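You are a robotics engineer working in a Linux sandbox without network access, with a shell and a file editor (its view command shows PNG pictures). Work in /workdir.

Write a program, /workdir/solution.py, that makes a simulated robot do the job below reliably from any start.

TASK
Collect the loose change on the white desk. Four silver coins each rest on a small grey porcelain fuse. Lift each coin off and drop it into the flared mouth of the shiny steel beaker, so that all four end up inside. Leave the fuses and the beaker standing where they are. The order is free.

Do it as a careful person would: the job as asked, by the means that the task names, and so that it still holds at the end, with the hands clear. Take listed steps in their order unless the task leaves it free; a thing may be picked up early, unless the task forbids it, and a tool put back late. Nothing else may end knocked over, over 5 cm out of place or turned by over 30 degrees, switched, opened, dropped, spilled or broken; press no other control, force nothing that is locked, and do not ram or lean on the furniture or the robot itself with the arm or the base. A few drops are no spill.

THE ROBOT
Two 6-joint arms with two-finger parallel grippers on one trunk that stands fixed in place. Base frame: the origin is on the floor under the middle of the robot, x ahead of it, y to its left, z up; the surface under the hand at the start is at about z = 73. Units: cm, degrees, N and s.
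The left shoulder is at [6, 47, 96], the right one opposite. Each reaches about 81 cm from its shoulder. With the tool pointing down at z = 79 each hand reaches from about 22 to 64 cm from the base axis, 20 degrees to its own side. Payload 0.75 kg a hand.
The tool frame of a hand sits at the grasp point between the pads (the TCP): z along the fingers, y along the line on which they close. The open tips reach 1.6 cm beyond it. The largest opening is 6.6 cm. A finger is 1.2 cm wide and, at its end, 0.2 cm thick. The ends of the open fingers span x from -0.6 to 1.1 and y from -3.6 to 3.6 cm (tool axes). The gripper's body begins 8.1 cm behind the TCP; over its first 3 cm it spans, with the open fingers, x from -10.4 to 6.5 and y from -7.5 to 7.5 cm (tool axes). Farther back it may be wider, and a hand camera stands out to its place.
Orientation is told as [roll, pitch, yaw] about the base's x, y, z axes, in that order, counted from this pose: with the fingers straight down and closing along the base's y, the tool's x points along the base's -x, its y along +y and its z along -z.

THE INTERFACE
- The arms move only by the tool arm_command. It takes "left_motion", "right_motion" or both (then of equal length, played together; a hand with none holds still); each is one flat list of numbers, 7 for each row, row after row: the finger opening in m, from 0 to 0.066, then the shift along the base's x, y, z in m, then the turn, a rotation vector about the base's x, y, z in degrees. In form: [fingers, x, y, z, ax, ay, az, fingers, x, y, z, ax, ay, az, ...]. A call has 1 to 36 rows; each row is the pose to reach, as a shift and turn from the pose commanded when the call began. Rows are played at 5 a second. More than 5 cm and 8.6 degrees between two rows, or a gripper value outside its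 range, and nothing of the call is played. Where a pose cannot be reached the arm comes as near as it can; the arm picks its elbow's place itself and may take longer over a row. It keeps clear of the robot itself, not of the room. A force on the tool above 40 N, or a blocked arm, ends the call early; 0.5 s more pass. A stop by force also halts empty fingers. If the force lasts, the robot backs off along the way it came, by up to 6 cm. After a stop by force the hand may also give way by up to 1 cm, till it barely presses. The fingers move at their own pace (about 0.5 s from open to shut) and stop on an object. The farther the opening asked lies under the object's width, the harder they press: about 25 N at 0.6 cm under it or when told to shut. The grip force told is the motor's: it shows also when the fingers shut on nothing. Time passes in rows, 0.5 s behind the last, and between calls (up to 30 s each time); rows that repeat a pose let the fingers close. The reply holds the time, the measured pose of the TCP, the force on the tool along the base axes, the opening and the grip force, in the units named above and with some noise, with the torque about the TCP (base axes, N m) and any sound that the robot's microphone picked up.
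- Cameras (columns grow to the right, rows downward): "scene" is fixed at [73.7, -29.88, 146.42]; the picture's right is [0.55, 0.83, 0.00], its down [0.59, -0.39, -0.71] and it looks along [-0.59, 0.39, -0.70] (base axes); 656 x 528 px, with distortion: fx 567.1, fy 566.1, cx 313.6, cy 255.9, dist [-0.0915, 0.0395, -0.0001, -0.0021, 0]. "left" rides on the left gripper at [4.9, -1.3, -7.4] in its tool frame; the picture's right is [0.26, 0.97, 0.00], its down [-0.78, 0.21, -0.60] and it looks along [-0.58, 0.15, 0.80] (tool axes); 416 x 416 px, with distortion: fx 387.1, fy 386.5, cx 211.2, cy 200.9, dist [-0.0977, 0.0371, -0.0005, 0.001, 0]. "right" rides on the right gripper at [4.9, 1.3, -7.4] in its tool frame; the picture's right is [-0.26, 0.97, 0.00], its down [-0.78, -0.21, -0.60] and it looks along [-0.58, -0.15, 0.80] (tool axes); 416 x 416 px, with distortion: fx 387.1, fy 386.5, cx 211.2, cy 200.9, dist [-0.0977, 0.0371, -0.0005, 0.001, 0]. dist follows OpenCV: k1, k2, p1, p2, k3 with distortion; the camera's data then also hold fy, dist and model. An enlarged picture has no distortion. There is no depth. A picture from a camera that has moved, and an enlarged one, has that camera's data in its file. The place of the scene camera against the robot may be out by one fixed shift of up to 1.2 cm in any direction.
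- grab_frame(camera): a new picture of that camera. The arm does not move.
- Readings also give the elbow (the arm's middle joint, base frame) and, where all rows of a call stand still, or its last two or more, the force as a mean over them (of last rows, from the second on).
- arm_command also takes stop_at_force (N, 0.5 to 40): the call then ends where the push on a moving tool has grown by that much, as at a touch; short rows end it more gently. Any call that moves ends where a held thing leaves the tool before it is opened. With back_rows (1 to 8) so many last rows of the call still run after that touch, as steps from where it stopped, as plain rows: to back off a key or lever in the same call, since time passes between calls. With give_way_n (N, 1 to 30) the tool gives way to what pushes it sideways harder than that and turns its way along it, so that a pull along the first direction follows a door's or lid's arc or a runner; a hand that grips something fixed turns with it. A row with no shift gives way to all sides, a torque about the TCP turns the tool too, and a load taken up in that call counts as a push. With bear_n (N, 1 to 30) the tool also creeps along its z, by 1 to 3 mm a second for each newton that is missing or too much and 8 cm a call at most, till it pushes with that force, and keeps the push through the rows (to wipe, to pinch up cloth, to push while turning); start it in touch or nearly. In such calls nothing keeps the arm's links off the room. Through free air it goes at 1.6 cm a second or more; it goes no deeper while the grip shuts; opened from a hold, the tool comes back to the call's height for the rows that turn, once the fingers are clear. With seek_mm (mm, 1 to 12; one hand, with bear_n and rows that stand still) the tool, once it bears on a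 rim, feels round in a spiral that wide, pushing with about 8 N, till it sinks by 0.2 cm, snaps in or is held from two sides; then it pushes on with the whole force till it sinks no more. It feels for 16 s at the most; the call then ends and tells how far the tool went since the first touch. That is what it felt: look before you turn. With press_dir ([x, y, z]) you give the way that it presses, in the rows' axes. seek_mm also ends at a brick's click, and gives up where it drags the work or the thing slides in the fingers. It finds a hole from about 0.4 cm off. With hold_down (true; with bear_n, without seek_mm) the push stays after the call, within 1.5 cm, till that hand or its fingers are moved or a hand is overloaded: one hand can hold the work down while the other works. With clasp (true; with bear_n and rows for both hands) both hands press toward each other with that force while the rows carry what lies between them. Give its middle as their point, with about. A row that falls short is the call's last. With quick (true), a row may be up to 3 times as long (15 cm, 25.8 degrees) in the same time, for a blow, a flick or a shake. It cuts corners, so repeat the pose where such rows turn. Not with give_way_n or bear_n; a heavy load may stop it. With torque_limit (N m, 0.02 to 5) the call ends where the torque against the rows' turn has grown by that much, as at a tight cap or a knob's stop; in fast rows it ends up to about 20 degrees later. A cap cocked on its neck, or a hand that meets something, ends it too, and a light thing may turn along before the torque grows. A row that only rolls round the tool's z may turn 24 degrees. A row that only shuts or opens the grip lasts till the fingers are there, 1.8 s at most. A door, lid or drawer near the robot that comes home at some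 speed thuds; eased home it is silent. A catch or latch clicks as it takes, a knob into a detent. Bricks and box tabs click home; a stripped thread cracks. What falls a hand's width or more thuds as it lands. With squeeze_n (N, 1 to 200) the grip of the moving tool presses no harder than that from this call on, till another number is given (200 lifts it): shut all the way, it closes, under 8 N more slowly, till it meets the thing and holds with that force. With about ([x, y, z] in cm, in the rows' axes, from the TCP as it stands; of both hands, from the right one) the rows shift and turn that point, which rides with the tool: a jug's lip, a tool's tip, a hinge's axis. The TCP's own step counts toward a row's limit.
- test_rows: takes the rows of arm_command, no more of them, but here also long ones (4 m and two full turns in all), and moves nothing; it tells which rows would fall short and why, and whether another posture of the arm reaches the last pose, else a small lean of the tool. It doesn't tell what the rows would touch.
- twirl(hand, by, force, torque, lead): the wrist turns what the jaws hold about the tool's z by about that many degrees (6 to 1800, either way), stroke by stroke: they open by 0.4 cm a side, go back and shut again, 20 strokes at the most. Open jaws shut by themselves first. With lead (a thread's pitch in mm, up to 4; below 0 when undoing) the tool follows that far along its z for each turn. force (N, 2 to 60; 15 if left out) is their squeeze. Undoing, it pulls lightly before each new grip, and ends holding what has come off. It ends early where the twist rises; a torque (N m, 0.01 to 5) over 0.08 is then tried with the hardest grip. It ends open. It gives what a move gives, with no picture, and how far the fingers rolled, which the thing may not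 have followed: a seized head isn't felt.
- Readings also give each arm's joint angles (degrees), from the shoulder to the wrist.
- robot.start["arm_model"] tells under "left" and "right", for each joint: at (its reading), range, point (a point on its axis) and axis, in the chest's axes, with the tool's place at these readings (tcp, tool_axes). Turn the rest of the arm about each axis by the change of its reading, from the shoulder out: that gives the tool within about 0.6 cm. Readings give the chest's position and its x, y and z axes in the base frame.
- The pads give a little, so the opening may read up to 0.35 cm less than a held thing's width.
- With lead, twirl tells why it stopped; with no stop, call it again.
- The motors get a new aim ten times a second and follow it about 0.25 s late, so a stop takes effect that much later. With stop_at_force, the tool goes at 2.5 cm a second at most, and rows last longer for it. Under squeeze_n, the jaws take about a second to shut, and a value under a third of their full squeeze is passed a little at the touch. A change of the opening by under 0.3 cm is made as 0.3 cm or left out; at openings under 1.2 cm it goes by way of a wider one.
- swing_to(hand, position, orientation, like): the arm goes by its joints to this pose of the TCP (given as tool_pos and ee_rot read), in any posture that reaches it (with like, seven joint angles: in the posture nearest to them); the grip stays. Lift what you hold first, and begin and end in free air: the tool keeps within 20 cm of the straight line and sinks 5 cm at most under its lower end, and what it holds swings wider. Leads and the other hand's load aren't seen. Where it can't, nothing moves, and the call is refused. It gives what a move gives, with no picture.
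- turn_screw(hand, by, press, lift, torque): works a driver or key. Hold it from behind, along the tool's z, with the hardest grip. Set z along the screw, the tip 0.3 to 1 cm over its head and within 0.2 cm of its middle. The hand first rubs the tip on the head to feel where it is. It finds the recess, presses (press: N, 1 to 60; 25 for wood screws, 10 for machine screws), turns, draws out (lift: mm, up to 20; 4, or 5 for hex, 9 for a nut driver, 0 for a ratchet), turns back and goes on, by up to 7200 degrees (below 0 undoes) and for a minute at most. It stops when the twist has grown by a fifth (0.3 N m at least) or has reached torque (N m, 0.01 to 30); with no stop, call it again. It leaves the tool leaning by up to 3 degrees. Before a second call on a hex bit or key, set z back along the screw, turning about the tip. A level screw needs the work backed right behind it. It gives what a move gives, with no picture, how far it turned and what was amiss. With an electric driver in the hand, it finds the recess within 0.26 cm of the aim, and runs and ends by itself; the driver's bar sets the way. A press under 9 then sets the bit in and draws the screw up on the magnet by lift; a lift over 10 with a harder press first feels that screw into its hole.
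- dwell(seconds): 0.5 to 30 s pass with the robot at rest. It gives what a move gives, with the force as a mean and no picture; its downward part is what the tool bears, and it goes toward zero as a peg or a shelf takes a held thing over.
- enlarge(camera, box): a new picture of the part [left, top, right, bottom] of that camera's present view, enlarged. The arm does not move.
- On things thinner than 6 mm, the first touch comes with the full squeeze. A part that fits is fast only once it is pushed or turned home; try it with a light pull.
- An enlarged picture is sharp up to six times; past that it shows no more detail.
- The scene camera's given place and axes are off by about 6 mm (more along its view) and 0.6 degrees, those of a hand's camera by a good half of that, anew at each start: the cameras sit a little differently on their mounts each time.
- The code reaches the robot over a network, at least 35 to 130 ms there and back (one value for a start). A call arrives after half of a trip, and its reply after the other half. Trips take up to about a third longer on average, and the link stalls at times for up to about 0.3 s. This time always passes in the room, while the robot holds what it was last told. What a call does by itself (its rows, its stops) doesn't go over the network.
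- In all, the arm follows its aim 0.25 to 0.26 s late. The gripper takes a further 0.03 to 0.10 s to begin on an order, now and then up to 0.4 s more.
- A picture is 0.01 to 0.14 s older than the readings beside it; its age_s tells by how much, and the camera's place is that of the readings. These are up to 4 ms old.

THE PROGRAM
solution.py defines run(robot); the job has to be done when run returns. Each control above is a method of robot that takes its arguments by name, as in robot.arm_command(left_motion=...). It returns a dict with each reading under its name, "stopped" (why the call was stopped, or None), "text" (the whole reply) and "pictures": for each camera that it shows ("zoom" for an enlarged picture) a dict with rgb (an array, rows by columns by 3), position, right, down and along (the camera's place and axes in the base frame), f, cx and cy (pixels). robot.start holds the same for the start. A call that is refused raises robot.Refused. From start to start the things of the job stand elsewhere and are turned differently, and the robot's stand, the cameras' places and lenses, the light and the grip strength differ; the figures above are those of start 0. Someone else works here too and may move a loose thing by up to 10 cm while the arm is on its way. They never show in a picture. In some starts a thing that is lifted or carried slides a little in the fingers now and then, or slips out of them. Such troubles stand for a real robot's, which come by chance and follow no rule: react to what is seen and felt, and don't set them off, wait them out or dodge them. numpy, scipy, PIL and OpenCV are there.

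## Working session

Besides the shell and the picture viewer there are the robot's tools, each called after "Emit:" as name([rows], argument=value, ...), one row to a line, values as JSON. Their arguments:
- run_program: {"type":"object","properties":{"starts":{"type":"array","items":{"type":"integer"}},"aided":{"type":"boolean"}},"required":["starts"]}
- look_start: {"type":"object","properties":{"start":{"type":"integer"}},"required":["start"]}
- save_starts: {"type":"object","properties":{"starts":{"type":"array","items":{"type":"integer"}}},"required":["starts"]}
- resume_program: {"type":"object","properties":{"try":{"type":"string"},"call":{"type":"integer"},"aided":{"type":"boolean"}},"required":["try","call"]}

Start 0 reads:
clock: 0.0
left_tool_pos: [30.92, 17.38, 108.11]
left_ee_rot: [0.6, 0.4, -0.1]
left_force: [0.5, -0.7, 0.2]
left_ft_torque: [0.0, 0.06, 0.0]
left_finger_gap: 6.6
left_grasp_force: 0.1
left_joint angles: [50.0, 6.1, 0.0, 78.5, -0.1, 96.2, 49.9]
left_elbow: [11.92, 40.01, 125.22]
right_tool_pos: [32.67, -13.68, 105.37]
right_ee_rot: [-0.6, 0.4, 0.0]
right_force: [0.6, 1.0, -0.2]
right_ft_torque: [0.06, -0.02, 0.04]
right_finger_gap: 6.6
right_grasp_force: 0.1
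right_joint angles: [51.3, 13.9, 0.0, 72.9, 0.0, 93.9, 51.3]
right_elbow: [14.1, -36.92, 123.69]
chest position: [0.0, -0.01, 95.99]
chest axes: [[1.0, -0.0002, 0.0], [0.0002, 1.0, 0.0], [0.0, 0.0, 1.0]]
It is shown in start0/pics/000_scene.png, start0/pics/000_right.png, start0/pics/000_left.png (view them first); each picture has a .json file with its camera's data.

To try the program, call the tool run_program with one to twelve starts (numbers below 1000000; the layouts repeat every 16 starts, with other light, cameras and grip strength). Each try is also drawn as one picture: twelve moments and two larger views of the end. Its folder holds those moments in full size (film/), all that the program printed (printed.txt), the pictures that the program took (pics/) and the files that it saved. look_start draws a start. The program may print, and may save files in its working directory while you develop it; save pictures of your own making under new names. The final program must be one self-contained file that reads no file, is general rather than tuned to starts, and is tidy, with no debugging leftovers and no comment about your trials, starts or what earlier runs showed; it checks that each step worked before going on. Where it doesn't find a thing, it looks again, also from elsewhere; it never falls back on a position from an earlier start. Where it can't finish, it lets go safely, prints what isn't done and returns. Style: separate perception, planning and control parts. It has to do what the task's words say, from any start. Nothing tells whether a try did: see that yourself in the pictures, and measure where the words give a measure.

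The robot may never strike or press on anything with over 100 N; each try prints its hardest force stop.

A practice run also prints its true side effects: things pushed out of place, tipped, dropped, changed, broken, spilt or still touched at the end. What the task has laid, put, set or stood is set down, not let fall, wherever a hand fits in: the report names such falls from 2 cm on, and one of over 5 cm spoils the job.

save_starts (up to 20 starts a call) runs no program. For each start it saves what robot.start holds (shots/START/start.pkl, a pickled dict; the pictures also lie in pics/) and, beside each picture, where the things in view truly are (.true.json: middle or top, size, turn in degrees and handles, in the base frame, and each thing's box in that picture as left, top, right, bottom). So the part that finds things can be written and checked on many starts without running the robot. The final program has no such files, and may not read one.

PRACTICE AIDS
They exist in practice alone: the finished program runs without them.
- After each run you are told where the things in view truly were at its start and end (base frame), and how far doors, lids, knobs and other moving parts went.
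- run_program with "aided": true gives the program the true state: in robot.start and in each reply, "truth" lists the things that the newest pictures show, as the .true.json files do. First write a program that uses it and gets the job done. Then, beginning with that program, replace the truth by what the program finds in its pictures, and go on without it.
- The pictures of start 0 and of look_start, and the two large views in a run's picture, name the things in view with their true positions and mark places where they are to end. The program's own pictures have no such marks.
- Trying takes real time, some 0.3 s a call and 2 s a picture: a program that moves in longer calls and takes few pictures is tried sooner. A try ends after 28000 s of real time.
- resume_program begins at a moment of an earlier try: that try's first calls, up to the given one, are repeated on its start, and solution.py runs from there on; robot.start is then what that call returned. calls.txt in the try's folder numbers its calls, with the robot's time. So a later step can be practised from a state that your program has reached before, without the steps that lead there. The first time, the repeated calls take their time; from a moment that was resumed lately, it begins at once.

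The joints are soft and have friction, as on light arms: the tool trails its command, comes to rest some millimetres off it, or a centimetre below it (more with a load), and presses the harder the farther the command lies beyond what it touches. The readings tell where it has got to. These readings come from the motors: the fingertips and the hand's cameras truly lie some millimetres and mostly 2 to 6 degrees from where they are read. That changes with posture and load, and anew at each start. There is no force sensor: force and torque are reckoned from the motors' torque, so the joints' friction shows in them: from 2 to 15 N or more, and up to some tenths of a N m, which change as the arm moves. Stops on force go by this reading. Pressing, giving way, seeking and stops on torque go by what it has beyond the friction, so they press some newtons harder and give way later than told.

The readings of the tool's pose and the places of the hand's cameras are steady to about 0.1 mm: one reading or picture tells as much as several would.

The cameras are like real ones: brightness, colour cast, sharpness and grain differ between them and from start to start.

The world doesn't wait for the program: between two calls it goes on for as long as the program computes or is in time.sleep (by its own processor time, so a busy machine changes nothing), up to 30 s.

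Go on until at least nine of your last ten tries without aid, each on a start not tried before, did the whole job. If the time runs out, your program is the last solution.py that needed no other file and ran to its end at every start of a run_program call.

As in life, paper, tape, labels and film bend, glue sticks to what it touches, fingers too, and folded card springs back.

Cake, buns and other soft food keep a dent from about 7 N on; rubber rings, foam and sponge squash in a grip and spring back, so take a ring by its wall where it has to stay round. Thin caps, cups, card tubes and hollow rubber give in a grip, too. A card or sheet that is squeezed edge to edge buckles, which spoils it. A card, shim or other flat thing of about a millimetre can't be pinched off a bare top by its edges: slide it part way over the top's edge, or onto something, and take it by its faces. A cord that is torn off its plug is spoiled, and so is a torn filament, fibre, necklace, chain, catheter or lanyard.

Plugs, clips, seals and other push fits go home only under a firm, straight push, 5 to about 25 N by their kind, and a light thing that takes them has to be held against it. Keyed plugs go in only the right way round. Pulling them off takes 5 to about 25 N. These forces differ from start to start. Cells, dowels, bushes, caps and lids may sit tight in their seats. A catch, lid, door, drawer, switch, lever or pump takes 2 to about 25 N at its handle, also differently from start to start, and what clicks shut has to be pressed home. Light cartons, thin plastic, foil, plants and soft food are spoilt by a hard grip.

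```bash
cd /workdir; ls -laR . | head -50; cat start0/pics/*.json; nproc; free -g; python3 -V; pip list 2>/dev/null
```

```text
.:
total 16
drwxr-xr-x  4 agent agent 4096 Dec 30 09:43 .
drwxr-xr-x 22 root  root  4096 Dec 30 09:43 ..
drwxr-xr-x  2 agent agent 4096 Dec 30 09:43 pics
drwxr-xr-x  3 agent agent 4096 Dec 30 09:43 start0

./pics:
total 8
drwxr-xr-x 2 agent agent 4096 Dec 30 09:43 .
drwxr-xr-x 4 agent agent 4096 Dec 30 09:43 ..

./start0:
total 12
drwxr-xr-x 3 agent agent 4096 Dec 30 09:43 .
drwxr-xr-x 4 agent agent 4096 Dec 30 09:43 ..
drwxr-xr-x 2 agent agent 4096 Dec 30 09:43 pics

./start0/pics:
total 848
drwxr-xr-x 2 agent agent   4096 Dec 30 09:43 .
drwxr-xr-x 3 agent agent   4096 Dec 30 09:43 ..
-rw-r--r-- 1 agent agent    272 Jan  1  1970 000_left.json
-rw-r--r-- 1 agent agent 249628 Jan  1  1970 000_left.png
-rw-r--r-- 1 agent agent    277 Jan  1  1970 000_right.json
-rw-r--r-- 1 agent agent 187941 Jan  1  1970 000_right.png
-rw-r--r-- 1 agent agent    275 Jan  1  1970 000_scene.json
-rw-r--r-- 1 agent agent 405691 Jan  1  1970 000_scene.png
{"position": [25.99, 16.13, 115.5], "right": [-0.254, 0.9671, 0.0128], "down": [0.7802, 0.1971, 0.5938], "along": [0.5717, 0.1608, -0.8046], "f": 387.1, "cx": 211.2, "cy": 200.9, "fy": 386.5, "dist": [-0.0977, 0.0371, -0.0005, 0.001, 0], "model": "radial", "age_s": 0.094}{"position": [27.91, -12.46, 112.68], "right": [0.2561, 0.9666, -0.0111], "down": [0.7804, -0.1999, 0.5925], "along": [0.5705, -0.1603, -0.8055], "f": 387.1, "cx": 211.2, "cy": 200.9, "fy": 386.5, "dist": [-0.0977, 0.0371, -0.0005, 0.001, 0], "model": "radial", "age_s": 0.094}{"position": [73.7, -29.88, 146.42], "right": [0.5542, 0.8324, 0.0], "down": [0.5855, -0.3899, -0.7107], "along": [-0.5916, 0.3939, -0.7035], "f": 567.1, "cx": 313.6, "cy": 255.9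, "fy": 566.1, "dist": [-0.0915, 0.0395, -0.0001, -0.0021, 0], "model": "radial", "age_s": 0.089}2
               total        used        free      shared  buff/cache   available
Mem:               3           0           3           0           0           3
Swap:              0           0           0
Python 3.13.15
```

View /workdir/start0/pics/000_scene.png

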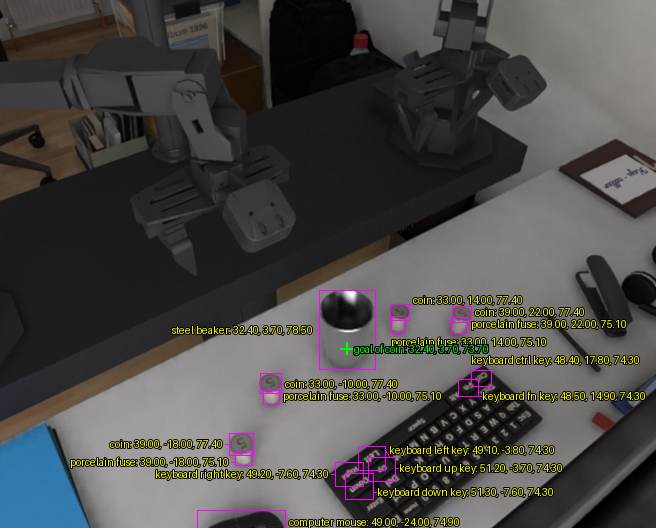

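View /workdir/start0/pics/000_right.png

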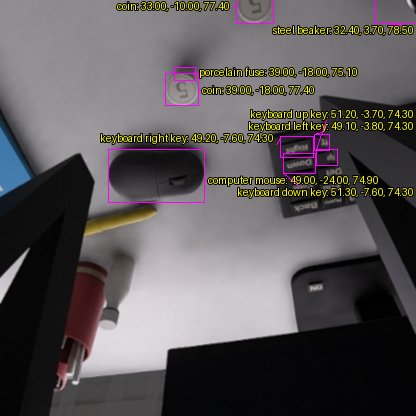

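View /workdir/start0/pics/000_left.png

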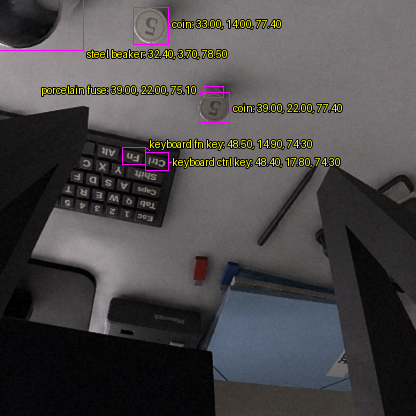

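Emit:
save_starts(starts=[0,1,2,3,4,5,6,7,8,9,10,11,12,13,14,15])

```text
shots/0: start.pkl, pics/000_scene.true.json, pics/000_right.true.json, pics/000_left.true.json
shots/1: start.pkl, pics/000_scene.true.json, pics/000_right.true.json, pics/000_left.true.json
shots/2: start.pkl, pics/000_scene.true.json, pics/000_right.true.json, pics/000_left.true.json
shots/3: start.pkl, pics/000_scene.true.json, pics/000_right.true.json, pics/000_left.true.json
shots/4: start.pkl, pics/000_scene.true.json, pics/000_right.true.json, pics/000_left.true.json
shots/5: start.pkl, pics/000_scene.true.json, pics/000_right.true.json, pics/000_left.true.json
shots/6: start.pkl, pics/000_scene.true.json, pics/000_right.true.json, pics/000_left.true.json
shots/7: start.pkl, pics/000_scene.true.json, pics/000_right.true.json, pics/000_left.true.json
shots/8: start.pkl, pics/000_scene.true.json, pics/000_right.true.json, pics/000_left.true.json
shots/9: start.pkl, pics/000_scene.true.json, pics/000_right.true.json, pics/000_left.true.json
shots/10: start.pkl, pics/000_scene.true.json, pics/000_right.true.json, pics/000_left.true.json
shots/11: start.pkl, pics/000_scene.true.json, pics/000_right.true.json, pics/000_left.true.json
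shots/12: start.pkl, pics/000_scene.true.json, pics/000_right.true.json, pics/000_left.true.json
shots/13: start.pkl, pics/000_scene.true.json, pics/000_right.true.json, pics/000_left.true.json
shots/14: start.pkl, pics/000_scene.true.json, pics/000_right.true.json, pics/000_left.true.json
shots/15: start.pkl, pics/000_scene.true.json, pics/000_right.true.json, pics/000_left.true.json
```

```bash
cd /workdir; ls -R shots | head -40; python3 -c "
import numpy, scipy, cv2, PIL; print(numpy.__version__, scipy.__version__, cv2.__version__, PIL.__version__)
try:
    import matplotlib; print('mpl')
except Exception as e: print(e)
"
```

```text
shots:
0
1
10
11
12
13
14
15
2
3
4
5
6
7
8
9

shots/0:
pics
start.pkl

shots/0/pics:
000_left.json
000_left.png
000_left.true.json
000_right.json
000_right.png
000_right.true.json
000_scene.json
000_scene.png
000_scene.true.json

shots/1:
pics
start.pkl

shots/1/pics:
000_left.json
000_left.png
2.3.5 1.16.1 4.12.0 12.3.0
No module named 'matplotlib'
```

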